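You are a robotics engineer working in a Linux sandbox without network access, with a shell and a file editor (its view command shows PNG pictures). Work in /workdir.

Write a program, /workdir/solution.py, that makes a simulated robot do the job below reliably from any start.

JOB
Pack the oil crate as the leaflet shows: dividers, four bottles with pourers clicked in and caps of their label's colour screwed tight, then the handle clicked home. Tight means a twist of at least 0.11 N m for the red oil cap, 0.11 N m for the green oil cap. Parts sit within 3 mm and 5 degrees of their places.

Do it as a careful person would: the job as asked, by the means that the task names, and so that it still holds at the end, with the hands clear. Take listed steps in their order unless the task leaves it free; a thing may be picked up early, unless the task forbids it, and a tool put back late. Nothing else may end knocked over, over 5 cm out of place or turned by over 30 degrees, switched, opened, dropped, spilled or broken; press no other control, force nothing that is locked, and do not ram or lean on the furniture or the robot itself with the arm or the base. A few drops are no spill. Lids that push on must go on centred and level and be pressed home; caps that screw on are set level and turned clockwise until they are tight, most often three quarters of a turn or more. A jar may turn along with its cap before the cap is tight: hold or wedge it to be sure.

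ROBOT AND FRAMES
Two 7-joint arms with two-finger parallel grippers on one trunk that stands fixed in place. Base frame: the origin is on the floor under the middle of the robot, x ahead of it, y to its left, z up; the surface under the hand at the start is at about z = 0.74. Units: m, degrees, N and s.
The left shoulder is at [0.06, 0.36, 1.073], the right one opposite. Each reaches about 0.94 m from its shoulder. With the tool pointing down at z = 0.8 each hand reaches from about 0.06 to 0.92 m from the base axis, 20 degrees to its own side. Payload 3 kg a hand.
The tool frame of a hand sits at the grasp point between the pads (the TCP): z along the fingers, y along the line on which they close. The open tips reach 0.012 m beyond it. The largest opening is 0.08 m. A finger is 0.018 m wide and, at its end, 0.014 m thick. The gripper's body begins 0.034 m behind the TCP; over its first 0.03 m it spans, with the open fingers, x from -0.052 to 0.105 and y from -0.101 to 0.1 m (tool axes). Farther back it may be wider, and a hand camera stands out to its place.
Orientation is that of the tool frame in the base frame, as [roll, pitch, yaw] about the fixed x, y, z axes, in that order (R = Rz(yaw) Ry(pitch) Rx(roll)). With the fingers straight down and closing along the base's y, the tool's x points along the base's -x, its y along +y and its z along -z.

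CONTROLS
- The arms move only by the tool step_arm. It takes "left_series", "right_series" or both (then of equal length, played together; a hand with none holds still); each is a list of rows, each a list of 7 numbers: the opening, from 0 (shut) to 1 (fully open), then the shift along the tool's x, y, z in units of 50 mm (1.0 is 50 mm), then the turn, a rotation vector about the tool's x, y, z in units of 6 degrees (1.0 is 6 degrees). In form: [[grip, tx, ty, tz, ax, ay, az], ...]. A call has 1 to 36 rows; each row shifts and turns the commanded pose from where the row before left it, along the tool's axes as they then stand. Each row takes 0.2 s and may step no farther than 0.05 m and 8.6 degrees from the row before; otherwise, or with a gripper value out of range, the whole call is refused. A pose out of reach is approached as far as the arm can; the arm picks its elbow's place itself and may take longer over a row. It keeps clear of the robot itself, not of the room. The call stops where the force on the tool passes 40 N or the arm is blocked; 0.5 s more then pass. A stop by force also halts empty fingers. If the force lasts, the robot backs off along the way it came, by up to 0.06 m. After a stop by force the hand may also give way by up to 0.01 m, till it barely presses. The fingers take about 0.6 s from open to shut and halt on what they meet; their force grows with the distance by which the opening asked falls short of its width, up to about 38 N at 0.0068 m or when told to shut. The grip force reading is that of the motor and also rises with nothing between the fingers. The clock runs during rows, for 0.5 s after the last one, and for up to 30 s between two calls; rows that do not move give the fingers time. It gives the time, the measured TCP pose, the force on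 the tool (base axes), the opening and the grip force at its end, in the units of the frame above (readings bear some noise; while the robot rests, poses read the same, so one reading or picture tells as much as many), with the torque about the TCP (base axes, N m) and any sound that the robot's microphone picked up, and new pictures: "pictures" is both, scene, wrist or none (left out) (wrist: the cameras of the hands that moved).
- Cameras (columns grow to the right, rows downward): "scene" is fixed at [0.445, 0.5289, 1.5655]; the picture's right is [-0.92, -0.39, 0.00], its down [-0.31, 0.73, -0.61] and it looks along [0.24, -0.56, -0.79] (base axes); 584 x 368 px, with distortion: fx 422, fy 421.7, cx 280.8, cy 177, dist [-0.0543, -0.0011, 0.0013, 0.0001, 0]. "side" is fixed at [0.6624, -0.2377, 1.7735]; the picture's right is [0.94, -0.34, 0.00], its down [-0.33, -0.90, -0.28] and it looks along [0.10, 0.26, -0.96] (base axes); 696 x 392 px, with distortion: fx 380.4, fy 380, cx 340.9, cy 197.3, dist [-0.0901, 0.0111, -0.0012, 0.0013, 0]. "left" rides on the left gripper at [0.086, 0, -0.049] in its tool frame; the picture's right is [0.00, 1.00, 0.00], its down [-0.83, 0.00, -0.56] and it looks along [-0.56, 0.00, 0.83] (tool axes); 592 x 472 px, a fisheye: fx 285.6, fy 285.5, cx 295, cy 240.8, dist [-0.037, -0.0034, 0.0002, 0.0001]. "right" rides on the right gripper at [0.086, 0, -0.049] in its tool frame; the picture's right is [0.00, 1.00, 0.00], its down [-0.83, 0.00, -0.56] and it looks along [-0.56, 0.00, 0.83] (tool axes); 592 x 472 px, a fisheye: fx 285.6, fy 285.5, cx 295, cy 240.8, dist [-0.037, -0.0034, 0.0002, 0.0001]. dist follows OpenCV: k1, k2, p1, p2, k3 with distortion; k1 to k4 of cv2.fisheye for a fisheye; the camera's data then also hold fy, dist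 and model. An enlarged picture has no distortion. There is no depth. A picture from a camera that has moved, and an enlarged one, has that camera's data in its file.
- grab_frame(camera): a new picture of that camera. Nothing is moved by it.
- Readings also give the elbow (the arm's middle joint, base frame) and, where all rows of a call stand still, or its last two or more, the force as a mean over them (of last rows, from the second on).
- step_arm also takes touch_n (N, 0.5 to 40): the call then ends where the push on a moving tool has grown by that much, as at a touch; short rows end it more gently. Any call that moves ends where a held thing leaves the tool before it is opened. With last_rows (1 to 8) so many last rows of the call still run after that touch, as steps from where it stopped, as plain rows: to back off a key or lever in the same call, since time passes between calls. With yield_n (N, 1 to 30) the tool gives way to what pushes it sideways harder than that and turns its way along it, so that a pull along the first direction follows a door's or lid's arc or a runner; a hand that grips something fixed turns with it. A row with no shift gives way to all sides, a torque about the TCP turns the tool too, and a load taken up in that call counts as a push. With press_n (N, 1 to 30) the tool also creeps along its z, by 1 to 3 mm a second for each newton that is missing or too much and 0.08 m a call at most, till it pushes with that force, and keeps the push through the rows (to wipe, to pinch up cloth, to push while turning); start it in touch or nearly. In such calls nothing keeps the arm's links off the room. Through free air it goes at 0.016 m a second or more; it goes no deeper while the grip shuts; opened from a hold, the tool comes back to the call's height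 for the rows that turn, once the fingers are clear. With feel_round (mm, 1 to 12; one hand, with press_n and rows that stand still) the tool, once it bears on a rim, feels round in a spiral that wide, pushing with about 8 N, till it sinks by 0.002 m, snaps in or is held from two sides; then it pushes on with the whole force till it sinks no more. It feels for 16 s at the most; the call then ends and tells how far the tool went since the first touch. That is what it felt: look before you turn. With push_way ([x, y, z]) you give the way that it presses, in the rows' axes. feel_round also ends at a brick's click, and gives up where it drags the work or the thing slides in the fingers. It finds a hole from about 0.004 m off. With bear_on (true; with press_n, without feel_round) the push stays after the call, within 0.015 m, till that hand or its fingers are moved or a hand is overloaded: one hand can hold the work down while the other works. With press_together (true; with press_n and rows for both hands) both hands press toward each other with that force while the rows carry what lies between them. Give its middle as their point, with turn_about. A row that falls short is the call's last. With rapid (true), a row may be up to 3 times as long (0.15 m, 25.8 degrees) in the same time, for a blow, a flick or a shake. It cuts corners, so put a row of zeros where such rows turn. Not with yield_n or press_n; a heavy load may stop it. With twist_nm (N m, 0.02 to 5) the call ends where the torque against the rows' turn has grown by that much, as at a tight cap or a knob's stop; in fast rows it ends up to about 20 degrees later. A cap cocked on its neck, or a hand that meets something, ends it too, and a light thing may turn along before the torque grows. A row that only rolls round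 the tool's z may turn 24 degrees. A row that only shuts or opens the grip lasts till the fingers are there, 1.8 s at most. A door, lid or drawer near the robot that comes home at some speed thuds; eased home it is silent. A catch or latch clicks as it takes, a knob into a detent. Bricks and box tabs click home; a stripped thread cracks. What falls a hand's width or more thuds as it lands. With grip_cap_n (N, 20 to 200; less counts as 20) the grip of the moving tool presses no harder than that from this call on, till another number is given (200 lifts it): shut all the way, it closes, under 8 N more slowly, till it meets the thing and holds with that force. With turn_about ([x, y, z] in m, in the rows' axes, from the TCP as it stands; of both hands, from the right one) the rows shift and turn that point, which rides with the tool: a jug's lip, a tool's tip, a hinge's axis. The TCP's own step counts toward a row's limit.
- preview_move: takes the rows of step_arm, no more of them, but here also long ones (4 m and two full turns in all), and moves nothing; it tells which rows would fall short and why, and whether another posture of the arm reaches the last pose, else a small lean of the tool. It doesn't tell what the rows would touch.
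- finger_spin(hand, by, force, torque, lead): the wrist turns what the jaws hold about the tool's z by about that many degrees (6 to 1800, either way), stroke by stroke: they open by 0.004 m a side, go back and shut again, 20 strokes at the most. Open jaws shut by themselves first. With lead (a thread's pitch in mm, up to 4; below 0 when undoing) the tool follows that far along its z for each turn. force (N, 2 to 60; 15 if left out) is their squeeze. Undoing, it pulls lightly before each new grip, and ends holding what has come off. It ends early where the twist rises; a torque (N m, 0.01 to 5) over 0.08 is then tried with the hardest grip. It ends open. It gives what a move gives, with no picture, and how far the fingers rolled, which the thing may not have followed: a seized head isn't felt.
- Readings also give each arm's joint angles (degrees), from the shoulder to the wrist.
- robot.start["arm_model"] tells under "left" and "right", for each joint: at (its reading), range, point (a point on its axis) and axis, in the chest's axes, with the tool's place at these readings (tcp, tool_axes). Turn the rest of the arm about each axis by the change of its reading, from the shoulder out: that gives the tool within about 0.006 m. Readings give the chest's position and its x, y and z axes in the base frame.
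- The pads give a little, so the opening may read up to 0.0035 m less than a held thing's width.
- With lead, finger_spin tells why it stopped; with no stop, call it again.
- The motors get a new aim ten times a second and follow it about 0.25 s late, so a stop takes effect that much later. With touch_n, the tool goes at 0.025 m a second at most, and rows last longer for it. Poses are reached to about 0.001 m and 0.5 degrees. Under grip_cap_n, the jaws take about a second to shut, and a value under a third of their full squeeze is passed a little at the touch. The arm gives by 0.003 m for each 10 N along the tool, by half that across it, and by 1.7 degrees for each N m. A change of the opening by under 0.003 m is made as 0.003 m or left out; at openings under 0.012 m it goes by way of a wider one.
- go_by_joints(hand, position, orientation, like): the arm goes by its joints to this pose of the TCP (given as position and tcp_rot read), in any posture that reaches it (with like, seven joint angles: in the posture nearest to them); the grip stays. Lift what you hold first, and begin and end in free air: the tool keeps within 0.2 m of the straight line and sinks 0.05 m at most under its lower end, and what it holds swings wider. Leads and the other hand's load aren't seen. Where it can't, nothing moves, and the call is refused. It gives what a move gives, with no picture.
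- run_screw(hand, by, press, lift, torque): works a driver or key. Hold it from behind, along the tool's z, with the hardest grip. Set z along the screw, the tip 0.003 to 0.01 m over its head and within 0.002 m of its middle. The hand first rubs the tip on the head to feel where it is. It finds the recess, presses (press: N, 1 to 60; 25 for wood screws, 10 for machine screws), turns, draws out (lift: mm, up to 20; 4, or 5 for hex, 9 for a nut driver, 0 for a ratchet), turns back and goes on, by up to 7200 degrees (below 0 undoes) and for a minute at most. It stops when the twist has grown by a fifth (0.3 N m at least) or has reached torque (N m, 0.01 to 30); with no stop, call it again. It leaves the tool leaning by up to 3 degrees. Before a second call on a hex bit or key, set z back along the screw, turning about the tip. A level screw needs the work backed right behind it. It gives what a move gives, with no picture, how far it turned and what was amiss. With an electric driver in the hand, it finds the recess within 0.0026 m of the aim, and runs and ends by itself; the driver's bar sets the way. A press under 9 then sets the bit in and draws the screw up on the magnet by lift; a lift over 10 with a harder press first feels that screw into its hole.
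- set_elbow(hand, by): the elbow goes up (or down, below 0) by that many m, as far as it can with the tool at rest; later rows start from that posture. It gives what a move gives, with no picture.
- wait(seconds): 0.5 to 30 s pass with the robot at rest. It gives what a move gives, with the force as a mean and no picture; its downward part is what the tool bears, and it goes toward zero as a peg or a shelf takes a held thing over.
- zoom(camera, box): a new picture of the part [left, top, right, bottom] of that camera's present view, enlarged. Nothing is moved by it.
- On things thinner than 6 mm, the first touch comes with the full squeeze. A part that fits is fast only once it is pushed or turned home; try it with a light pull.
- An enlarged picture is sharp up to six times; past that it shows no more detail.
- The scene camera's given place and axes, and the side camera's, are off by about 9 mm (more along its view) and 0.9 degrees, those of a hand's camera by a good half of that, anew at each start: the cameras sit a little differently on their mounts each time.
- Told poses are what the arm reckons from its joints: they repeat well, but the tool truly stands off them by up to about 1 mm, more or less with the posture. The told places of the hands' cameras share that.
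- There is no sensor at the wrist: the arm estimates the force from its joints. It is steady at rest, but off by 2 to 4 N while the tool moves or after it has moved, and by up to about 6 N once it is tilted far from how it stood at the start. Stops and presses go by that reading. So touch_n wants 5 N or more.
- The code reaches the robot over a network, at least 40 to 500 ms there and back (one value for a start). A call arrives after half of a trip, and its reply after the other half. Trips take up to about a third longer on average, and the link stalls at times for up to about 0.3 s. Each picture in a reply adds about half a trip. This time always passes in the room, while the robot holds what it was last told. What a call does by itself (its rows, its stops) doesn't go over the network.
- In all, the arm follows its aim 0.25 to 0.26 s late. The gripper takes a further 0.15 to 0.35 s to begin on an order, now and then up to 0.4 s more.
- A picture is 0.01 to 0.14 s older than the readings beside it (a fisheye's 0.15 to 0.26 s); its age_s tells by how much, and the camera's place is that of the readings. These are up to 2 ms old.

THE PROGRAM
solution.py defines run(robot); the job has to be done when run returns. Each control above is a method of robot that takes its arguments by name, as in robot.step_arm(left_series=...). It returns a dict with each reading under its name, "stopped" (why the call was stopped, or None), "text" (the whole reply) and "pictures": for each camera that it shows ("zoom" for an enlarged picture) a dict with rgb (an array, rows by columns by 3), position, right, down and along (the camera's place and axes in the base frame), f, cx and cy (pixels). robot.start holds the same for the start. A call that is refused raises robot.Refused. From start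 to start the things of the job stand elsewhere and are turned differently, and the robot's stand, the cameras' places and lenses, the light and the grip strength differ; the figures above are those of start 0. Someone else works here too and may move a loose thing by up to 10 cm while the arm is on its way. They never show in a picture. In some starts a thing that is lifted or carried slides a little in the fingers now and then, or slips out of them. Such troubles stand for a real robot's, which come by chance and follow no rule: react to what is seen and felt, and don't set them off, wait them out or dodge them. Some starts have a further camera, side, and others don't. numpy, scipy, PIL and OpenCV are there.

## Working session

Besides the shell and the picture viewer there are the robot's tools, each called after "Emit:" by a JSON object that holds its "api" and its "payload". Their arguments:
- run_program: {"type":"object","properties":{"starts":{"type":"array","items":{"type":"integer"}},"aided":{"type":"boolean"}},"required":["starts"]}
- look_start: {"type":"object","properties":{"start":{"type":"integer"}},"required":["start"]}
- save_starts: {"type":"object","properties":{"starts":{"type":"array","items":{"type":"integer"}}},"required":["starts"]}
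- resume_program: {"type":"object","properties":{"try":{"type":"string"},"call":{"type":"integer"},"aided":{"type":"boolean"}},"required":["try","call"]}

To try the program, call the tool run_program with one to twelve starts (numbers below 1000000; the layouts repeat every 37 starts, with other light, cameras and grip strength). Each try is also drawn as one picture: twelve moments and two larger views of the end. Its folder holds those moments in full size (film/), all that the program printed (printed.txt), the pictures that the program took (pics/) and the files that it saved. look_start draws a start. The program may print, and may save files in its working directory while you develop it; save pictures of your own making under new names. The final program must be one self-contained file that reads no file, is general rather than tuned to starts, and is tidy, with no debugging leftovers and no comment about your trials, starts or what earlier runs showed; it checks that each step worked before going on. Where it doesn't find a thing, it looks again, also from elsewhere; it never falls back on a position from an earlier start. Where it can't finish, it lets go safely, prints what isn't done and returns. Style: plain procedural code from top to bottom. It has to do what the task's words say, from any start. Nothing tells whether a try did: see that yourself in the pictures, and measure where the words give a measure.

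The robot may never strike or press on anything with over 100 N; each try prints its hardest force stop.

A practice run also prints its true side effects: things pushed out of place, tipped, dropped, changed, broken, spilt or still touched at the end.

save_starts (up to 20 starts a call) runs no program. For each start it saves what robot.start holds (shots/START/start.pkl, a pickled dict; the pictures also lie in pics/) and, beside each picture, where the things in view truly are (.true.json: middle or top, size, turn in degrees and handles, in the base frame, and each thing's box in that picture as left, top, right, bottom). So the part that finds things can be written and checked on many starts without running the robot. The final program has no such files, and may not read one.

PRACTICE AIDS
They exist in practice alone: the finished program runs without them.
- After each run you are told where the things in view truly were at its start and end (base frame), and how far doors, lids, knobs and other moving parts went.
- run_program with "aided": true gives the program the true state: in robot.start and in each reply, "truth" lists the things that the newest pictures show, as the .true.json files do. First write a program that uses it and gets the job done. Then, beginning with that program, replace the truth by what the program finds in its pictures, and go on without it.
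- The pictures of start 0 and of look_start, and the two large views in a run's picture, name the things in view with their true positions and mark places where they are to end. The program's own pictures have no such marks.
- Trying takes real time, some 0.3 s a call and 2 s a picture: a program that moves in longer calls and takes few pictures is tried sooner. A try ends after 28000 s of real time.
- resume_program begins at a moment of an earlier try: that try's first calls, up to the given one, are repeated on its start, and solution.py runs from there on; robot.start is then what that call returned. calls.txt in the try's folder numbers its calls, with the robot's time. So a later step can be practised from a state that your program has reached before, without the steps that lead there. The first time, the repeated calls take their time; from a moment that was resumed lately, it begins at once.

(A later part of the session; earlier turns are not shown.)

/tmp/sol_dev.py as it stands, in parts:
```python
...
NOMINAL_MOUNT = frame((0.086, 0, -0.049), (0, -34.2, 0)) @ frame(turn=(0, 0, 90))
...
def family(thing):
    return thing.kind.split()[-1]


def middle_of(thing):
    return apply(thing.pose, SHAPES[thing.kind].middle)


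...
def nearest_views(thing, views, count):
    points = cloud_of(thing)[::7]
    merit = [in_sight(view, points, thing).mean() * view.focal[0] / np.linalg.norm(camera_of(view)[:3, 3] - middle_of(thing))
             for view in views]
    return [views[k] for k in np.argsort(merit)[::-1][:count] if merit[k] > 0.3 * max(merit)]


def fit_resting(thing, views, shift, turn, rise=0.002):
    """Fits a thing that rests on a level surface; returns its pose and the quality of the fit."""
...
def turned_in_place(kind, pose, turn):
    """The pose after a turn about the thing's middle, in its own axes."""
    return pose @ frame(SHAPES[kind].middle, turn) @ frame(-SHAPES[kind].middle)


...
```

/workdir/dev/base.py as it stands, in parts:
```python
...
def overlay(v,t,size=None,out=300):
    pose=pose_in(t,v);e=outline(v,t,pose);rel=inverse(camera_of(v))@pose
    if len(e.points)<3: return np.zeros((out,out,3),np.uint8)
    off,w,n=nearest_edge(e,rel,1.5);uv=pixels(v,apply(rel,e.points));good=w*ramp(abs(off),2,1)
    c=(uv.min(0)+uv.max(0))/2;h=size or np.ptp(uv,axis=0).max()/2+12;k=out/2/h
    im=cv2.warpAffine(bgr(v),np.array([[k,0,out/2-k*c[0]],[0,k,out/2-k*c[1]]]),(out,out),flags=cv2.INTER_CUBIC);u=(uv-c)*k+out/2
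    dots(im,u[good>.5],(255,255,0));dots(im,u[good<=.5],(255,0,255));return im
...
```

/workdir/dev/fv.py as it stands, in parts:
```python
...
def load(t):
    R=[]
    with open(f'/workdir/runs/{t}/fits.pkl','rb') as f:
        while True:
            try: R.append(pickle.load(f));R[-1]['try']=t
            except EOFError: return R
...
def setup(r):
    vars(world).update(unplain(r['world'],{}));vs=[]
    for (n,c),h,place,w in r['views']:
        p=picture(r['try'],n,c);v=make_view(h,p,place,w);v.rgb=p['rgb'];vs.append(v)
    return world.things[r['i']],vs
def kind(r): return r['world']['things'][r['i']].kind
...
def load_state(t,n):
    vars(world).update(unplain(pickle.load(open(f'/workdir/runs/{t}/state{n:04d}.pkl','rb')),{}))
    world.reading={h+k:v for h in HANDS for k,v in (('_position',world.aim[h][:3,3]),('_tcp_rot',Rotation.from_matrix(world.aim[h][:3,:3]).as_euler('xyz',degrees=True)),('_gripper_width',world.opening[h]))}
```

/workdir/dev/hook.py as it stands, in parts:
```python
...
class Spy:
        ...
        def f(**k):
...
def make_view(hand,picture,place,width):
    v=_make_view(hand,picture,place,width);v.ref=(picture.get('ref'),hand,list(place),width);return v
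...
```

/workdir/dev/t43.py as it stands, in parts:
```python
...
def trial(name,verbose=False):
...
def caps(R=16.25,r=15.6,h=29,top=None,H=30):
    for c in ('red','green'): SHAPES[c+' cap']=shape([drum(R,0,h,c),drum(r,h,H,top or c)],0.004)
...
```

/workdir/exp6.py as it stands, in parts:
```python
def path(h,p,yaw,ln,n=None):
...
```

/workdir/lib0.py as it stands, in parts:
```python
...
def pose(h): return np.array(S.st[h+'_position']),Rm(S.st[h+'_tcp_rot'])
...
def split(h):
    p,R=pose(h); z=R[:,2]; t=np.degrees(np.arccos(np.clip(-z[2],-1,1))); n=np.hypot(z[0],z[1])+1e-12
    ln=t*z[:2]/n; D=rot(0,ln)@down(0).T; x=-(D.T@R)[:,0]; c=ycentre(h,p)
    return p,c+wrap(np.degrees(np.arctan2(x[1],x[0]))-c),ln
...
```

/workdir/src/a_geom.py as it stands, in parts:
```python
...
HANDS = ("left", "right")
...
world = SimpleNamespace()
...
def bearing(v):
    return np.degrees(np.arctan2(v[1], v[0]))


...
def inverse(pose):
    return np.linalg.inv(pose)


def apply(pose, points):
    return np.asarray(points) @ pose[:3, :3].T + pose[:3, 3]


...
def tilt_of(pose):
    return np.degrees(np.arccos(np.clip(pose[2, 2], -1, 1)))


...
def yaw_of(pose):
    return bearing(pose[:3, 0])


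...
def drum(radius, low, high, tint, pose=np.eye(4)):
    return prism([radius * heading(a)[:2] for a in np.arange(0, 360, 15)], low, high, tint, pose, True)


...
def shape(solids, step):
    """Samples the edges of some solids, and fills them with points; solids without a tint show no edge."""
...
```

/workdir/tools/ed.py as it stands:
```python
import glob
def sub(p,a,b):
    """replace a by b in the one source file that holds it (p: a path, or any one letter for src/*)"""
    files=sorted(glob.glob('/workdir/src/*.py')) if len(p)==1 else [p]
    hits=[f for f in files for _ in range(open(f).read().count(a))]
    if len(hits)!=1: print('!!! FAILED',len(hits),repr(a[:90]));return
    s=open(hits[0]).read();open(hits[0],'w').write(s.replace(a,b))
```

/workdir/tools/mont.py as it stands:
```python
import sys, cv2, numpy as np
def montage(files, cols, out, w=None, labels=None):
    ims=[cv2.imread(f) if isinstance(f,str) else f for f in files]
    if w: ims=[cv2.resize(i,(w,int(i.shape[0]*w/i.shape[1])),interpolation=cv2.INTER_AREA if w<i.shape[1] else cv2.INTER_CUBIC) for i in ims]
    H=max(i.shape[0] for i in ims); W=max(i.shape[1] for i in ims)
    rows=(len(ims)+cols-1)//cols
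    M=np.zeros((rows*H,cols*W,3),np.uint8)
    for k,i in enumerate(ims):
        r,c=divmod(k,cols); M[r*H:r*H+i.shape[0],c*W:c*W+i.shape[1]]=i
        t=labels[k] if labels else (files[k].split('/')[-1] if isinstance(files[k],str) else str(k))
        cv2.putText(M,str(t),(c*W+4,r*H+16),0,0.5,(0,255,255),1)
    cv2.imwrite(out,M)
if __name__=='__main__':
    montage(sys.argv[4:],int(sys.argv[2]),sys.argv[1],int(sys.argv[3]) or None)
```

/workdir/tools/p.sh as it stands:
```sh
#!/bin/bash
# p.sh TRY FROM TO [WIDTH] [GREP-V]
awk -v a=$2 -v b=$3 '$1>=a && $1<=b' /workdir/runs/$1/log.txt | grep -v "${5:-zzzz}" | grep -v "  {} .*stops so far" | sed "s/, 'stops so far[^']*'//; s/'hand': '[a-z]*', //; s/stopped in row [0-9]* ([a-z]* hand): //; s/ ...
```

```bash
cd /workdir; cat dev/t43.py; cat dev/base.py; du -sh runs; df -h /workdir | tail -1; free -m
```

```text
from fv import *
D=pickle.load(open('/tmp/held_cap.pkl','rb'))
def KK(x): return kind_of(x) if 'tray' not in x['name'] and 'leaf' not in x['name'] else None
def near(r,th): return min([x for x in r['truth'] if KK(x)==th.kind],key=lambda x:np.linalg.norm(x['centre']-middle_of(th)))
V={}
def load_case(k):
    r,P,nx=D[k];vars(world).update(unplain(r['world'],{}))
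    if k not in V: V[k]=[make_view(*p) for p in P]
    for v in V[k]: v.maps={}
    return r,world.things[r['i']],V[k],nx
def trial(name,verbose=False):
    E=[]
    for k in range(len(D)):
        r,th,vs,nx=load_case(k);T=near(r,th)
        if T['tilt']>30 or not nx or kind(nx)!='pourer': continue
        tool=vs[0].tool;base.tool_of=lambda h:tool;g=th.grip.copy();Q=[];fp=fit_pose
        def spy(*a): x=fp(*a);Q.append(x[1]);return x
        base.fit_pose=spy;ok=base.measure_grip(th,vs);base.fit_pose=fp
        p=unplain(nx['world'],{})['things'][nx['i']];p.pose=nx['result'][0]
        e=tool[:3,:3].T@(middle_of(th)-T['centre'])*1e3;ep=tool[:3,:3].T@(middle_of(p)-near(r,p)['centre'])*1e3;c=th.grip@inverse(g)
        E.append([*e,*(e-ep)[:2],*turn_of(c)[:2],c[2,3]*1e3,max(Q),len(Q)>1])
        if verbose and (abs(e-ep)[:2].max()>1.6 or abs(e[2])>1.8 or not ok): print('  ',r['try'],r['n'],ok,'err',e.round(1),'rel',(e-ep).round(1),'chg',(c[:3,3]*1e3).round(1),turn_of(c).round(1),'q %.2f %.2f'%(Q[0],max(Q)),T['tilt'])
    E=np.array(E);np.set_printoptions(precision=2);print(name,len(E),'\n  mean',E.mean(0),'\n  sd  ',E.std(0),'q',np.percentile(E[:,8],[0,5,25]),flush=True)
def caps(R=16.25,r=15.6,h=29,top=None,H=30):
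    for c in ('red','green'): SHAPES[c+' cap']=shape([drum(R,0,h,c),drum(r,h,H,top or c)],0.004)
if __name__=='__main__':
    print('ex ey ez relx rely roll pitch dz q wide')
    trial('now')
    caps(top='any');trial('any')
    caps(16,15.4,top='any');trial('16 any')
import sys,pickle,time,glob
sys.path.insert(0,'/workdir/tools')
from mont import montage
for f in sorted(glob.glob('/workdir/src/[a-z]_*.py')): exec(compile(open(f).read(),f,'exec'))
np.set_printoptions(linewidth=200,suppress=True,precision=3)
SS=[0,1,2,3,4,6,7,8,9,10,11,12]
_mv=make_view
def make_view(h,p,*a):
    v=_mv(h,p,*a);v.rgb=p['rgb'];return v
def kind_of(t):
    n=t['name']
    if 'divider' in n: return 'divider'
    return {'oil gift crate':'crate','sesame oil bottle':'red bottle','perilla oil bottle':'green bottle','oil pourer':'pourer','red oil cap':'red cap','green oil cap':'green cap','crate handle':'handle'}[n]
def true_things(T):
    out={}
    for t in T:
        k=kind_of(t);out[k,tuple(t['centre'])]=SimpleNamespace(kind=k,pose=upright(*t['centre'][:2],t['foot_top_z'][0],t['yaw']),tilt=t['tilt'],packed=False,centre=np.array(t['centre']),state='loose',holder=None)
        if k=='divider' and t['tilt']>170: o=out[k,tuple(t['centre'])];o.pose=o.pose@resting(k,(180,0,0))
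    return list(out.values())
def survey_set(s):
    d=pickle.load(open(f'/workdir/runs/014_start{s}/survey.pkl','rb'))
    return [make_view(v[0],v[1],v[2],.08) for v in d['views']],true_things(d['truth'][-16:] if 0 else d['truth']),d
def bgr(v,g=.8): return (255*(v.rgb[...,::-1]/255.)**g).astype(np.uint8).copy()
def dots(im,uv,col=(255,0,255),r=14):
    for u in uv:
        if abs(u).max()<2000: cv2.circle(im,(int(u[0]*16),int(u[1]*16)),r,col,-1,cv2.LINE_AA,4)
    return im
def quick_setup(s,views):
    MS=pickle.load(open('/workdir/dev/ms.pkl','rb'));world.mount={};world.wood={}
    G=grid(np.arange(.58,.9,.01),np.arange(-.5,.45,.01),[.74])
    for h in HANDS:
        m=MS[s,h];M=frame(turn=np.degrees(m[3:]))@NOMINAL_MOUNT;M[:3,3]=NOMINAL_MOUNT[:3,3]+m[:3];world.mount[h]=M
        c=np.vstack([sample(v.image,project(v,G))[in_picture(v,project(v,G))&~behind_hand(v,G)] for v in views if v.hand==h]);k=(c[:,0]>4.65)&(c[:,2]>.12)&(c[:,2]<.5)&(c[:,1]>0)&(c[:,1]<.3);world.wood[h]=np.median(c[k],0)

def calib(views,T=None):
    world.mount={h:NOMINAL_MOUNT.copy() for h in HANDS};world.wood={h:np.zeros(3,np.float32) for h in HANDS};world.things=[];q=[]
    for h in HANDS:
        vs=[v for v in views if v.hand==h];q.append(calibrate_on_fingers(h,vs));measure_wood(h,vs)
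    return q
def overlay(v,t,size=None,out=300):
    pose=pose_in(t,v);e=outline(v,t,pose);rel=inverse(camera_of(v))@pose
    if len(e.points)<3: return np.zeros((out,out,3),np.uint8)
    off,w,n=nearest_edge(e,rel,1.5);uv=pixels(v,apply(rel,e.points));good=w*ramp(abs(off),2,1)
    c=(uv.min(0)+uv.max(0))/2;h=size or np.ptp(uv,axis=0).max()/2+12;k=out/2/h
    im=cv2.warpAffine(bgr(v),np.array([[k,0,out/2-k*c[0]],[0,k,out/2-k*c[1]]]),(out,out),flags=cv2.INTER_CUBIC);u=(uv-c)*k+out/2
    dots(im,u[good>.5],(255,255,0));dots(im,u[good<=.5],(255,0,255));return im
def full_calib(views):
    q=calib(views);c=[judge('crate',p,views) for p in guesses('crate',views,AREA,1)][0][0];world.crate=c;world.things=[c]
    for h in HANDS: calibrate_on_crate(h,[v for v in views if v.hand==h])
    c.pose,_=fit_resting(c,nearest_views(c,views,4),0,2)
6.8G	runs
/dev/vda        252G  8.7G   73G  11% /
               total        used        free      shared  buff/cache   available
Mem:            3984         317        3734          13         113        3667
Swap:              0           0           0
```

```bash
cd /workdir/dev; export OMP_NUM_THREADS=1 OPENBLAS_NUM_THREADS=1; ls -la /tmp/held_cap.pkl; cat > t44.py <<'E'
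from t43 import *
import t43
class NoCache(dict):
    def __setitem__(s,k,v): s.clear();dict.__setitem__(s,k,v)
t43.V=NoCache()
for a in eval(sys.argv[1]): caps(*a[:3],top='any',H=a[3]);trial(str(a))
E
timeout 300 python t44.py "[(16.1,15.5,29,30),(16.15,15.3,29,30)]"; cd ..; tools/p.sh 046_start71 312 345 200 | head -30
```

```text
-rw-r--r-- 1 agent agent 276139797 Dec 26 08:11 /tmp/held_cap.pkl
(16.1, 15.5, 29, 30) 99 
  mean [-0.6   0.09 -0.18 -0.48 -0.01 -0.04  0.35 -0.11  0.79  0.08] 
  sd   [0.59 0.52 0.42 0.54 0.46 0.33 0.3  0.49 0.05 0.27] q [0.67 0.71 0.75]
(16.15, 15.3, 29, 30) 99 
  mean [-0.59  0.1  -0.26 -0.47 -0.    0.   -0.01 -0.19  0.78  0.13] 
  sd   [0.6  0.51 0.47 0.55 0.46 0.33 0.29 0.47 0.05 0.34] q [0.64 0.71 0.74]
312 735s locate green cap True q 0.81 n 66 moved [1.6 0.3 0.3] err [ 1.4 -0.7 0.3] yaw 0.0 tilt 0.0/0
314 738s r {t: 8} [0.5541, -0.3865, 0.7665] [179.8, 0.2, -179.8] F [-0.2, -0.4, 1.4] w 0.0477 []
315 740s width 0.0314 J r [-2.0, 26.9, -0.9, 136.3, 1.5, 17.0, -4.2]
317 744s r {} [0.6246, -0.2324, 0.9504] [-179.7, -0.1, -144.1] F [-2.0, -0.6, -0.2] w 0.0 ['heard: thud', 'the held thing left the tool']
317 744s TROUBLE the green cap slipped out of the right hand
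325 766s STOCK missing [] []
325 766s STATE stage 4 cpu 76
325 766s TAKE right green cap [0.53, -0.261, 0.767] yaw 45 lean 0 -> seat [0.713, -0.036, 0.891] yaw 82 lean 0 cost 0.5
328 782s locate green cap True q 0.59 n 66 moved [ 1.7 1.6 -0. ] err [ 0.6 1.1 -0. ] yaw 0.0 tilt 0.0/180
331 786s r {t: 8} [0.5316, -0.2602, 0.7667] [179.8, 0.1, -135.0] F [-1.2, 0.0, -0.1] w 0.048 []
332 788s width 0.031 J r [-4.9, 26.9, 13.4, 138.0, -20.5, 16.8, -18.3]
334 792s locate crate True q 0.76 n 220 moved [ 1.2 -1.2 0.1] err [ 0.8 -0.6 0.1] yaw 0.3 tilt 0.0/0
335 794s locate crate True q 0.76 n 217 moved [-0.4 0.1 0.1] err [ 0.4 -0.5 0.3] yaw 0.4 tilt 0.0/0
336 794s grip green cap True q 0.42 n 106 wide 0.50 change [-1.1 -0. 0.1] [0.4 3.8 0. ] err [0.7 0.8 0.4] yaw 0.0 tilt 3.8/180
336 794s locate pourer True q 0.61 n 202 moved [-0.8 -1.3 -0. ] err [ 0.2 -0.2 0.8] yaw 0.0 tilt 0.0/0
338 799s r {t: 6} [0.7143, -0.0397, 0.9168] [179.5, 3.5, -98.3] F [-1.8, -1.3, -1.0] w 0.031 ['TOUCH']
338 799s EASE green cap False h 26.2 J r [4.4, 44.0, 27.8, 82.1, -18.8, 57.3, -46.5] wiggles []
340 802s locate crate True q 0.77 n 214 moved [ 0.1 0. -0.1] err [ 0.5 -0.4 0.1] yaw 0.3 tilt 0.0/0
341 802s grip green cap True q 0.43 n 108 wide 0.50 change [-0.1 0.1 0. ] [-0.6 0.6 -0. ] err [0.3 0.7 0.6] yaw 0.0 tilt 0.6/176
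341 802s locate pourer True q 0.66 n 202 moved [-0.9 -1.1 -0. ] err [ 0.3 -0. 0.7] yaw 0.0 tilt 0.0/0
343 807s r {t: 6} [0.7145, -0.0411, 0.917] [-179.9, 4.5, -98.8] F [-0.6, -1.5, 1.8] w 0.031 ['TOUCH']
343 807s EASE green cap False h 26.6 J r [3.9, 43.3, 27.8, 83.5, -18.3, 55.4, -46.4] wiggles []
345 810s locate crate True q 0.77 n 213 moved [-0. 0.2 -0.4] err [ 0.5 -0.3 -0.2] yaw 0.3 tilt 0.0/0
```

```bash
cd /workdir; export OMP_NUM_THREADS=1 OPENBLAS_NUM_THREADS=1; PYTHONPATH=tools python - <<'E'
from ed import sub
sub('a','''    "red cap": shape([drum(16.25, 0, 29, "red"), drum(15.6, 29, 30, "red")], 0.004),
    "green cap": shape([drum(16.25, 0, 29, "green"), drum(15.6, 29, 30, "green")], 0.004),
''','''    "red cap": cap_shape("red"),
    "green cap": cap_shape("green"),
''')
sub('a','''def handle_shape():''','''def cap_shape(colour):
    """The glossy top mirrors the room, and the rim of the mouth tells the lower end."""
    return shape([drum(16, 0, 29, colour), drum(15.4, 29, 30, "any"), drum(13.1, -0.04, -0.02, "any")], 0.004)


def handle_shape():''')
E
cd dev; cat > t45.py <<'E'
from fv import *
R=[r for r in load('046_start71') if r['n'] in (312,328)]
ims=[];lab=[]
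for r in R:
    t,vs=setup(r);t.pose=r['result'][0];p0=t.pose
    for p in (p0,turned_in_place(t.kind,p0,(180,0,0))):
        t.pose=p;t.pose,q=fit_resting(t,vs,.004,0)
        ims.append(overlay(vs[-1],t,None,360));lab.append('%d q%.2f'%(r['n'],q))
montage(ims,4,'/workdir/view/a.png',None,lab)
E
timeout 200 python t45.py
```

```text
(no output)
```

View /workdir/view/a.png

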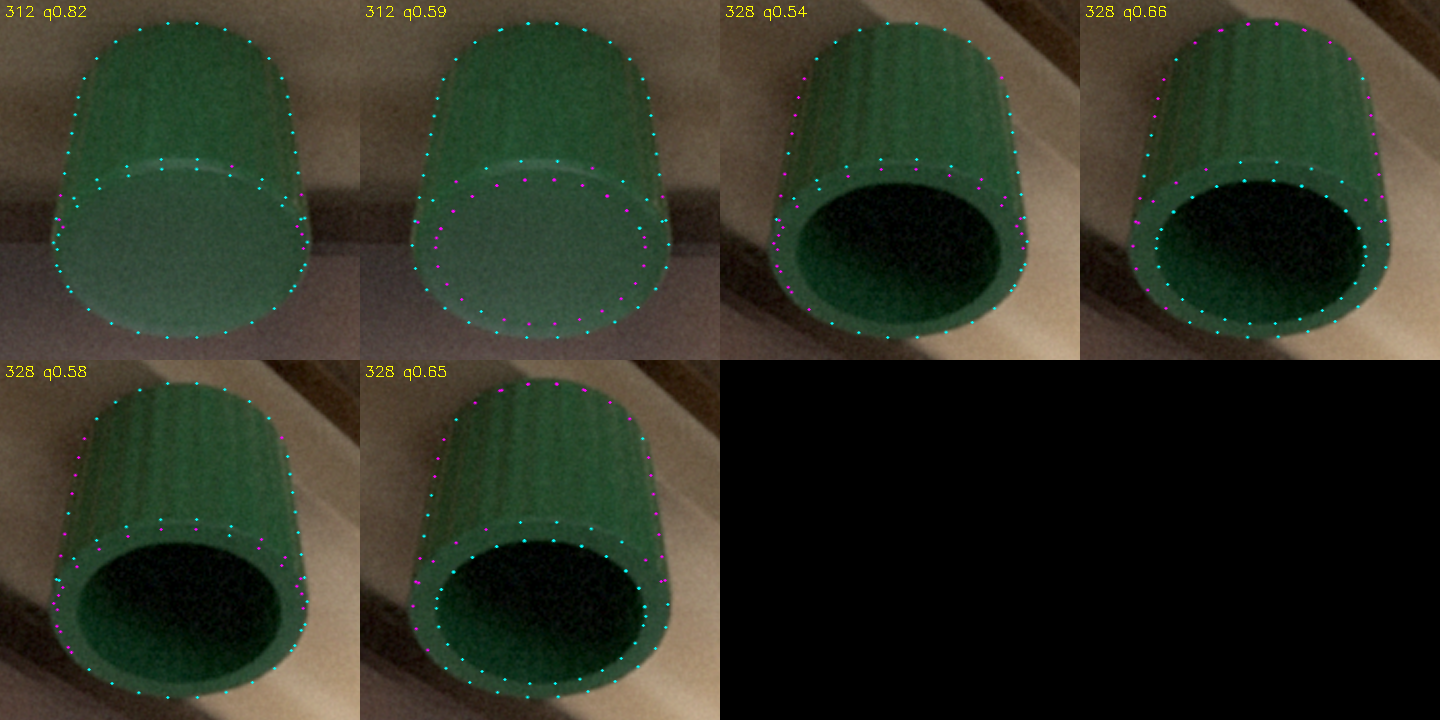

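```bash
cd /workdir; cat dev/fall.py | head -40; ls runs/046_start71/pics | sed -n 1,400p | grep png | tr '\n' ' ' | cut -c1-2500; cat runs/046_start71/pics/010_left.json 2>/dev/null | head -c 600; head -3 runs/046_start71/calls.txt; sed -n 316,328p runs/046_start71/calls.txt | cut -c1-200
```

```text
def unexplained(view, tints):
    """A copy of the view in which the known things speak neither for a tint nor much against it."""
    maps = {tint: tint_map(view, tint).copy() for tint in tints}
    for thing in world.things:
        for solid in SHAPES[thing.kind].solids:
            spots = project(view, apply(pose_in(thing, view), solid.corners))
            for likeness in maps.values():
                cv2.fillConvexPoly(likeness, cv2.convexHull(spots.astype(np.int32)), 0.25)
    return SimpleNamespace(**{**vars(view), "maps": maps})


def likely_places(views, tint, area, limit):
    """Places above the table where a patch of the tint stands out, best first."""
    cells = cells_of(area)
    heights = TABLE + np.arange(0.005, 0.1, 0.01)
    layers = np.array([layer(views, cells, tint, height)[0] for height in heights])
    merit = np.array([cv2.blur(cut, (12, 12)) - 0.8 * cv2.blur(cut, (70, 70)) for cut in layers])
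    for _ in range(limit):
        level, *top = np.unravel_index(merit.argmax(), merit.shape)
        DBG.append(merit.max())
        yield cells[tuple(top)] + heights[level] * UP
        merit[:, np.linalg.norm(cells - cells[tuple(top)], axis=2) < 0.06] = -1


def silhouette_scores(model, views, poses, gap, every):
    """For many poses at once: how much more the tints show just inside the contours than just outside."""
    pick = np.flatnonzero(model.tints != "any")[::every]
    points, faces, tints = model.points[pick], [face[pick] for face in model.faces], model.tints[pick]
    outward = gap * (faces[0] + faces[1]) / np.linalg.norm(faces[0] + faces[1], axis=1)[:, None]
    scores = np.zeros(len(poses))
    for view in views:
        seen = (inverse(camera_of(view)) @ poses).astype(np.float32)
        eyes = -np.einsum("nij,ni->nj", seen[:, :3, :3], seen[:, :3, 3])
        first, second = [eyes @ face.T > (points * face).sum(1) for face in faces]
        for tint in view.maps:
            rows, columns = np.nonzero((first != second) & (tints == tint))
            inner, outer = [(np.c_[points + side * outward, np.ones(len(points))].astype(np.float32) @ seen[:, :3].swapaxes(1, 2))[rows, columns] for side in (-1, 1)]
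            limit = np.array(view.image.shape[1::-1]) - 1
            inner, outer = [view.maps[tint][tuple(np.clip(np.rint(pixels(view, x)).astype(int), 0, limit).T[::-1])] for x in (inner, outer)]
            scores += np.bincount(rows, inner * (1 - 0.8 * outer), len(poses)) / (np.bincount(rows, minlength=len(poses)) + 1)
000_left.png 000_right.png 000_scene.png 000_side.png 003_left.png 003_right.png 005_left.png 005_right.png 006_left.png 006_right.png 008_left.png 008_right.png 009_left.png 009_right.png 013_left.png 020_left.png 025_left.png 026_left.png 035_left.png 037_left.png 047_left.png 048_left.png 050_left.png 056_left.png 057_left.png 067_left.png 068_left.png 070_left.png 076_left.png 077_left.png 078_zoom.png 088_left.png 089_zoom.png 090_left.png 097_left.png 098_left.png 100_zoom.png 109_left.png 110_zoom.png 112_right.png 119_right.png 120_right.png 122_zoom.png 131_right.png 132_zoom.png 133_right.png 140_right.png 141_right.png 142_zoom.png 153_right.png 154_zoom.png 155_right.png 156_zoom.png 161_right.png 163_right.png 164_zoom.png 174_right.png 176_zoom.png 177_right.png 178_zoom.png 184_right.png 185_right.png 187_zoom.png 198_right.png 199_zoom.png 201_right.png 202_zoom.png 207_right.png 208_right.png 209_zoom.png 221_right.png 222_zoom.png 226_left.png 227_zoom.png 232_left.png 233_left.png 234_zoom.png 245_left.png 246_zoom.png 247_left.png 248_zoom.png 255_left.png 256_left.png 257_zoom.png 261_left.png 262_zoom.png 268_left.png 269_zoom.png 273_left.png 274_zoom.png 279_left.png 280_zoom.png 281_left.png 283_zoom.png 312_left.png 313_zoom.png 314_left.png 315_zoom.png 321_left.png 322_left.png 324_zoom.png 352_left.png 353_zoom.png 355_right.png 356_zoom.png 361_right.png 365_left.png 365_right.png 366_left.png 366_right.png 368_left.png 368_right.png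 369_left.png 369_right.png 370_left.png 370_right.png 372_right.png 373_zoom.png 379_right.png 380_right.png 381_zoom.png 386_right.png 387_zoom.png 391_right.png 392_zoom.png 396_right.png 397_zoom.png 401_right.png 402_zoom.png 407_right.png 408_zoom.png 412_right.png 414_zoom.png 418_right.png 419_zoom.png 429_left.png 429_right.png 430_left.png 430_right.png 431_left.png 431_right.png 432_left.png 432_right.png 433_left.png 433_right.png 437_right.png 438_zoom.png 443_right.png 444_right.png 445_zoom.png 451_right.png 452_zoom.png 456_right.png 457_zoom.png 461_right.png 462_zoom.png 467_right.png 468_zoom.png 472_right.png 473_zoom.png 479_right.png 480_zoom.png 485_right.png 486_zoom.png 496_left.png 496_right.png 498_left.png 498_right.png 499_left.png 499_right.png 500_left.png 500_right.png 501_left.png 501_right.png 505_right.png 506_zoom.png 513_right.png 514_right.png 516_zoom.png 520_right.png 521_zoom.png 525_right.png 526_zoom.png 530_right.png 531_zoom.png 535_right.png 536_zoom.pn
1 1.3 s step_arm
2 2.2 s step_arm
3 5.2 s step_arm
316 741.5 s step_arm
317 744.2 s step_arm
318 745.5 s step_arm
319 746.9 s step_arm
320 748.4 s step_arm
321 752.2 s step_arm
322 755.9 s step_arm
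323 758.0 s step_arm
324 761.8 s step_arm
325 765.8 s step_arm
326 776.0 s step_arm
327 781.6 s step_arm
328 781.9 s zoom
```

```bash
cd /workdir/dev; export OMP_NUM_THREADS=1 OPENBLAS_NUM_THREADS=1; cat >> fv.py <<'E'
def view_of(t,n,h,w=.08,cam=None):
    b=f'/workdir/runs/{t}/pics/{n:03d}_{cam or h}';p=json.load(open(b+'.json'));p['rgb']=cv2.imread(b+'.png')[...,::-1].copy()
    R=np.column_stack([p['right'],p['down'],p['along']])@NOMINAL_MOUNT[:3,:3].T
    return make_view(h,p,np.array(p['position'])-R@NOMINAL_MOUNT[:3,3],w)
def surveys(t):
    ns=sorted(int(f.split('/')[-1][:-9]) for f in glob.glob(f'/workdir/runs/{t}/pics/*_left.png'))
    import os
    ns=[n for n in ns if n and os.path.exists(f'/workdir/runs/{t}/pics/{n:03d}_right.png')]
    return [ns[k:k+5] for k in range(0,len(ns),5)]
def survey_views(t,k): return [view_of(t,n,h) for n in surveys(t)[k] for h in HANDS]
E
cat > t45.py <<'E'
from fv import *
t='046_start71';load_state(t,325);vs=survey_views(t,1)
for th in world.things:
    if family(th)=='cap' and not th.seat:
        p0=th.pose;out=[]
        for p in (p0,turned_in_place(th.kind,p0,(180,0,0))):
            th.pose=p;out.append(fit_resting(th,nearest_views(th,vs,4),.008,0)[1])
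        th.pose=p0;print(th.kind,p0[:3,3],np.round(out,2))
import os
for t in sorted(glob.glob('/workdir/runs/046*')+glob.glob('/workdir/runs/042*')):
    t=t.split('/')[-1];n=sorted(glob.glob(f'/workdir/runs/{t}/state*.pkl'))[0][-8:-4];load_state(t,int(n));vs=survey_views(t,0);L=[]
    for th in world.things:
        if family(th)=='cap':
            p0=th.pose;out=[]
            for p in (p0,turned_in_place(th.kind,p0,(180,0,0))):
                th.pose=p;out.append(fit_resting(th,nearest_views(th,vs,4),.008,0)[1])
            th.pose=p0;L.append('%.2f/%.2f'%tuple(out))
    print(t,L)
E
timeout 400 python t45.py
```

```text
red cap [ 0.623 -0.147  0.74 ] [0.8  0.63]
green cap [ 0.53  -0.261  0.74 ] [0.57 0.67]
042_start52 ['0.98/0.70', '0.95/0.60', '0.90/0.72', '0.97/0.77']
042_start53 ['0.96/0.55', '0.97/0.58', '0.98/0.58', '0.90/0.71']
042_start54 ['0.93/0.58', '0.95/0.68', '0.97/0.59', '0.90/0.77']
042_start55 ['0.81/0.66', '0.96/0.59', '0.95/0.60', '0.94/0.70']
042_start56 ['0.87/0.56', '0.85/0.71', '0.98/0.61', '0.96/0.80']
042_start57 ['0.91/0.58', '0.86/0.62', '0.86/0.55', '0.86/0.70']
042_start58 ['0.82/0.66', '0.93/0.65', '0.97/0.59', '0.84/0.72']
042_start59 ['0.96/0.58', '0.90/0.65', '0.89/0.54', '0.91/0.67']
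042_start60 ['0.88/0.57', '0.91/0.62', '0.94/0.58', '0.94/0.62']
042_start61 ['0.93/0.59', '0.89/0.57', '0.91/0.69', '0.89/0.53']
046_start62 ['0.95/0.61', '0.90/0.61', '0.98/0.64', '0.88/0.67']
046_start63 ['0.87/0.55', '0.90/0.57', '0.91/0.65', '0.93/0.69']
046_start64 ['0.95/0.61', '0.83/0.71', '0.88/0.66', '0.91/0.74']
046_start65 ['0.96/0.61', '0.84/0.71', '0.94/0.63', '0.95/0.64']
046_start66 ['0.83/0.53', '0.86/0.53', '0.96/0.67', '0.84/0.68']
046_start67 ['0.97/0.63', '0.92/0.58', '0.90/0.67', '0.96/0.67']
046_start68 ['0.89/0.55', '0.94/0.60', '0.92/0.70', '0.98/0.65']
046_start69 ['0.88/0.70', '0.94/0.66', '0.97/0.62', '0.92/0.69']
046_start70 ['0.93/0.66', '0.94/0.68', '0.93/0.72', '0.89/0.70']
046_start71 ['0.81/0.60', '0.96/0.64', '0.87/0.64', '0.97/0.68']
046_start72 ['0.92/0.58', '0.93/0.61', '0.96/0.61', '0.94/0.59']
046_start73 ['0.87/0.59', '0.85/0.68', '0.97/0.60', '0.95/0.68']
```

```bash
cd /workdir; export OMP_NUM_THREADS=1 OPENBLAS_NUM_THREADS=1; PYTHONPATH=tools python - <<'E'
from ed import sub
sub('d','''        turns = [(180, 0, 0)] * (kind == "pourer")''','''        turns = [(180, 0, 0)] * (kind.split()[-1] in ("cap", "pourer"))''')
E
cd dev; cat > t46.py <<'E'
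from fv import *
for t in ('046_start64','046_start67'):
    n=int(sorted(glob.glob(f'/workdir/runs/{t}/state*.pkl'))[-1][-8:-4]);load_state(t,n);b=inverse(world.crate.pose)
    print(t,n,'crate',world.crate.pose[:3,3],yaw_of(world.crate.pose))
    for th in world.things:
        if not th.seat and th is not world.crate: print('  ',th.kind,middle_of(th),'in crate',(apply(b,middle_of(th))*1e3).round(),'tilt %.0f'%tilt_of(th.pose),'dir %.0f'%bearing(b[:3,:3]@th.pose[:3,2]))
    print('  ',[(s.kind,s.done) for s in world.seats if s.part])
E
timeout 100 python t46.py; grep -n "TRUTH\|TROUBLE" ../runs/046_start64/log.txt ../runs/046_start67/log.txt | cut -c1-160 | head -20; ls ../runs/046_start64/film | head -20
```

```text
046_start64 330 crate [ 0.647 -0.074  0.74 ] 0.1492150850425181
   handle [ 0.726 -0.358  0.825] in crate [  78. -284.   85.] tilt 0 dir 0
   red cap [0.496 0.148 0.76 ] in crate [-150.  223.   20.] tilt 0 dir 0
   red cap [ 0.514 -0.1    0.755] in crate [-133.  -26.   15.] tilt 0 dir 0
   green cap [0.575 0.244 0.76 ] in crate [-71. 318.  20.] tilt 0 dir 0
   green cap [ 0.489 -0.444  0.76 ] in crate [-158. -369.   20.] tilt 0 dir 0
   pourer [0.622 0.043 0.751] in crate [-24. 117.  11.] tilt 112 dir 150
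   [('divider', True), ('divider', True), ('green bottle', True), ('red bottle', True), ('green bottle', True), ('red bottle', True), ('pourer', True), ('pourer', True), ('pourer', True)]
046_start67 307 crate [ 0.691 -0.014  0.74 ] 93.03423236858181
   handle [ 0.88  -0.276  0.825] in crate [-271. -175.   85.] tilt 0 dir 0
   red cap [ 0.67 -0.19  0.76] in crate [-175.   30.   20.] tilt 0 dir 0
   red cap [0.662 0.147 0.76 ] in crate [162.  21.  20.] tilt 0 dir 0
   green cap [ 0.599 -0.384  0.755] in crate [-365.  112.   15.] tilt 0 dir 0
   green cap [0.626 0.284 0.76 ] in crate [301.  49.  20.] tilt 0 dir 0
   pourer [0.601 0.014 0.752] in crate [33. 88. 12.] tilt 0 dir 0
   [('divider', True), ('divider', True), ('green bottle', True), ('red bottle', True), ('green bottle', True), ('red bottle', True), ('pourer', True), ('pourer', True), ('pourer', True)]
../runs/046_start64/log.txt:156:229 487s TRUTH pourer None off by [ 50. -33.  -1.] tilt 0
../runs/046_start64/log.txt:158:230 487s TROUBLE the pourer isn't where it was
../runs/046_start64/log.txt:167:245 538s TROUBLE the pourer slipped out of the left hand
../runs/046_start64/log.txt:172:257 590s TROUBLE no way is found to stand up the pourer
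../runs/046_start64/log.txt:176:267 633s TROUBLE no way is found to stand up the pourer
../runs/046_start64/log.txt:182:278 688s TROUBLE no way is found to stand up the pourer
../runs/046_start64/log.txt:187:288 738s TROUBLE no way is found to stand up the pourer
../runs/046_start64/log.txt:193:299 792s TROUBLE no way is found to stand up the pourer
../runs/046_start64/log.txt:198:309 840s TROUBLE no way is found to stand up the pourer
../runs/046_start64/log.txt:204:320 894s TROUBLE no way is found to stand up the pourer
../runs/046_start64/log.txt:209:330 941s TROUBLE no way is found to stand up the pourer
../runs/046_start67/log.txt:12:24 80s TRUTH pourer None off by [ -5. -76.  -1.] tilt 0
../runs/046_start67/log.txt:14:25 80s TROUBLE the pourer isn't where it was
../runs/046_start67/log.txt:162:245 568s TROUBLE no way is found to pack a pourer
../runs/046_start67/log.txt:165:252 593s TROUBLE no way is found to pack a pourer
../runs/046_start67/log.txt:169:261 631s TROUBLE no way is found to pack a pourer
../runs/046_start67/log.txt:172:268 658s TROUBLE no way is found to pack a pourer
../runs/046_start67/log.txt:175:275 686s TROUBLE no way is found to pack a pourer
../runs/046_start67/log.txt:178:282 714s TROUBLE no way is found to pack a pourer
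../runs/046_start67/log.txt:181:291 748s TROUBLE no way is found to pack a pourer
00_0s.png
01_62s.png
02_85s.png
03_129s.png
04_165s.png
05_233s.png
06_295s.png
07_418s.png
08_522s.png
09_729s.png
10_880s.png
11_949s.png
```

```bash
cd /workdir; for d in runs/03[1-9]_* runs/04[0-26]_*; do grep -H "TROUBLE" $d/log.txt 2>/dev/null | grep -v "no way\|won't go" | head -3 | sed 's/runs\///; s/\/log.txt//' | cut -c1-100; done | grep "where it was\|slipped" | awk '{printf "%s | ", $0} END {print ""}' | sed 's/TROUBLE the //g; s/out of the //g; s/isn.t where it was/MOVED/g; s/ hand//g'; ls -d runs/03[1-9]_* runs/04[0-26]_* | wc -l
```

```text
033_start19:246 558s red cap MOVED | 033_start19:321 864s red cap MOVED | 033_start24:192 388s pourer MOVED | 033_start26:14 70s crate slipped right | 035_start25:85 201s divider slipped left | 035_start26:59 153s divider slipped left | 035_start28:39 134s red cap MOVED | 035_start29:249 456s pourer MOVED | 035_start30:63 188s crate slipped left | 035_start32:102 215s red bottle slipped left | 036_start14:27 89s green cap MOVED | 036_start2:29 94s pourer MOVED | 036_start5:27 98s green cap MOVED | 036_start5:54 159s green bottle slipped right | 038_start2:24 77s red bottle slipped left | 038_start2:55 150s divider slipped left | 038_start3:27 84s divider slipped left | 038_start3:65 326s divider MOVED | 038_start4:27 91s divider slipped left | 038_start5:15 72s divider slipped left | 039_start13:62 154s green bottle slipped left | 039_start13:77 221s green bottle slipped right | 039_start14:77 182s red bottle slipped left | 039_start7:25 83s green bottle slipped left | 042_start54:82 190s crate MOVED | 042_start61:105 274s green bottle slipped right | 046_start64:230 487s pourer MOVED | 046_start64:245 538s pourer slipped left | 046_start67:25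 80s pourer MOVED | 046_start70:180 400s pourer MOVED | 046_start71:317 744s green cap slipped right | 046_start73:233 469s red cap MOVED | 
73
```

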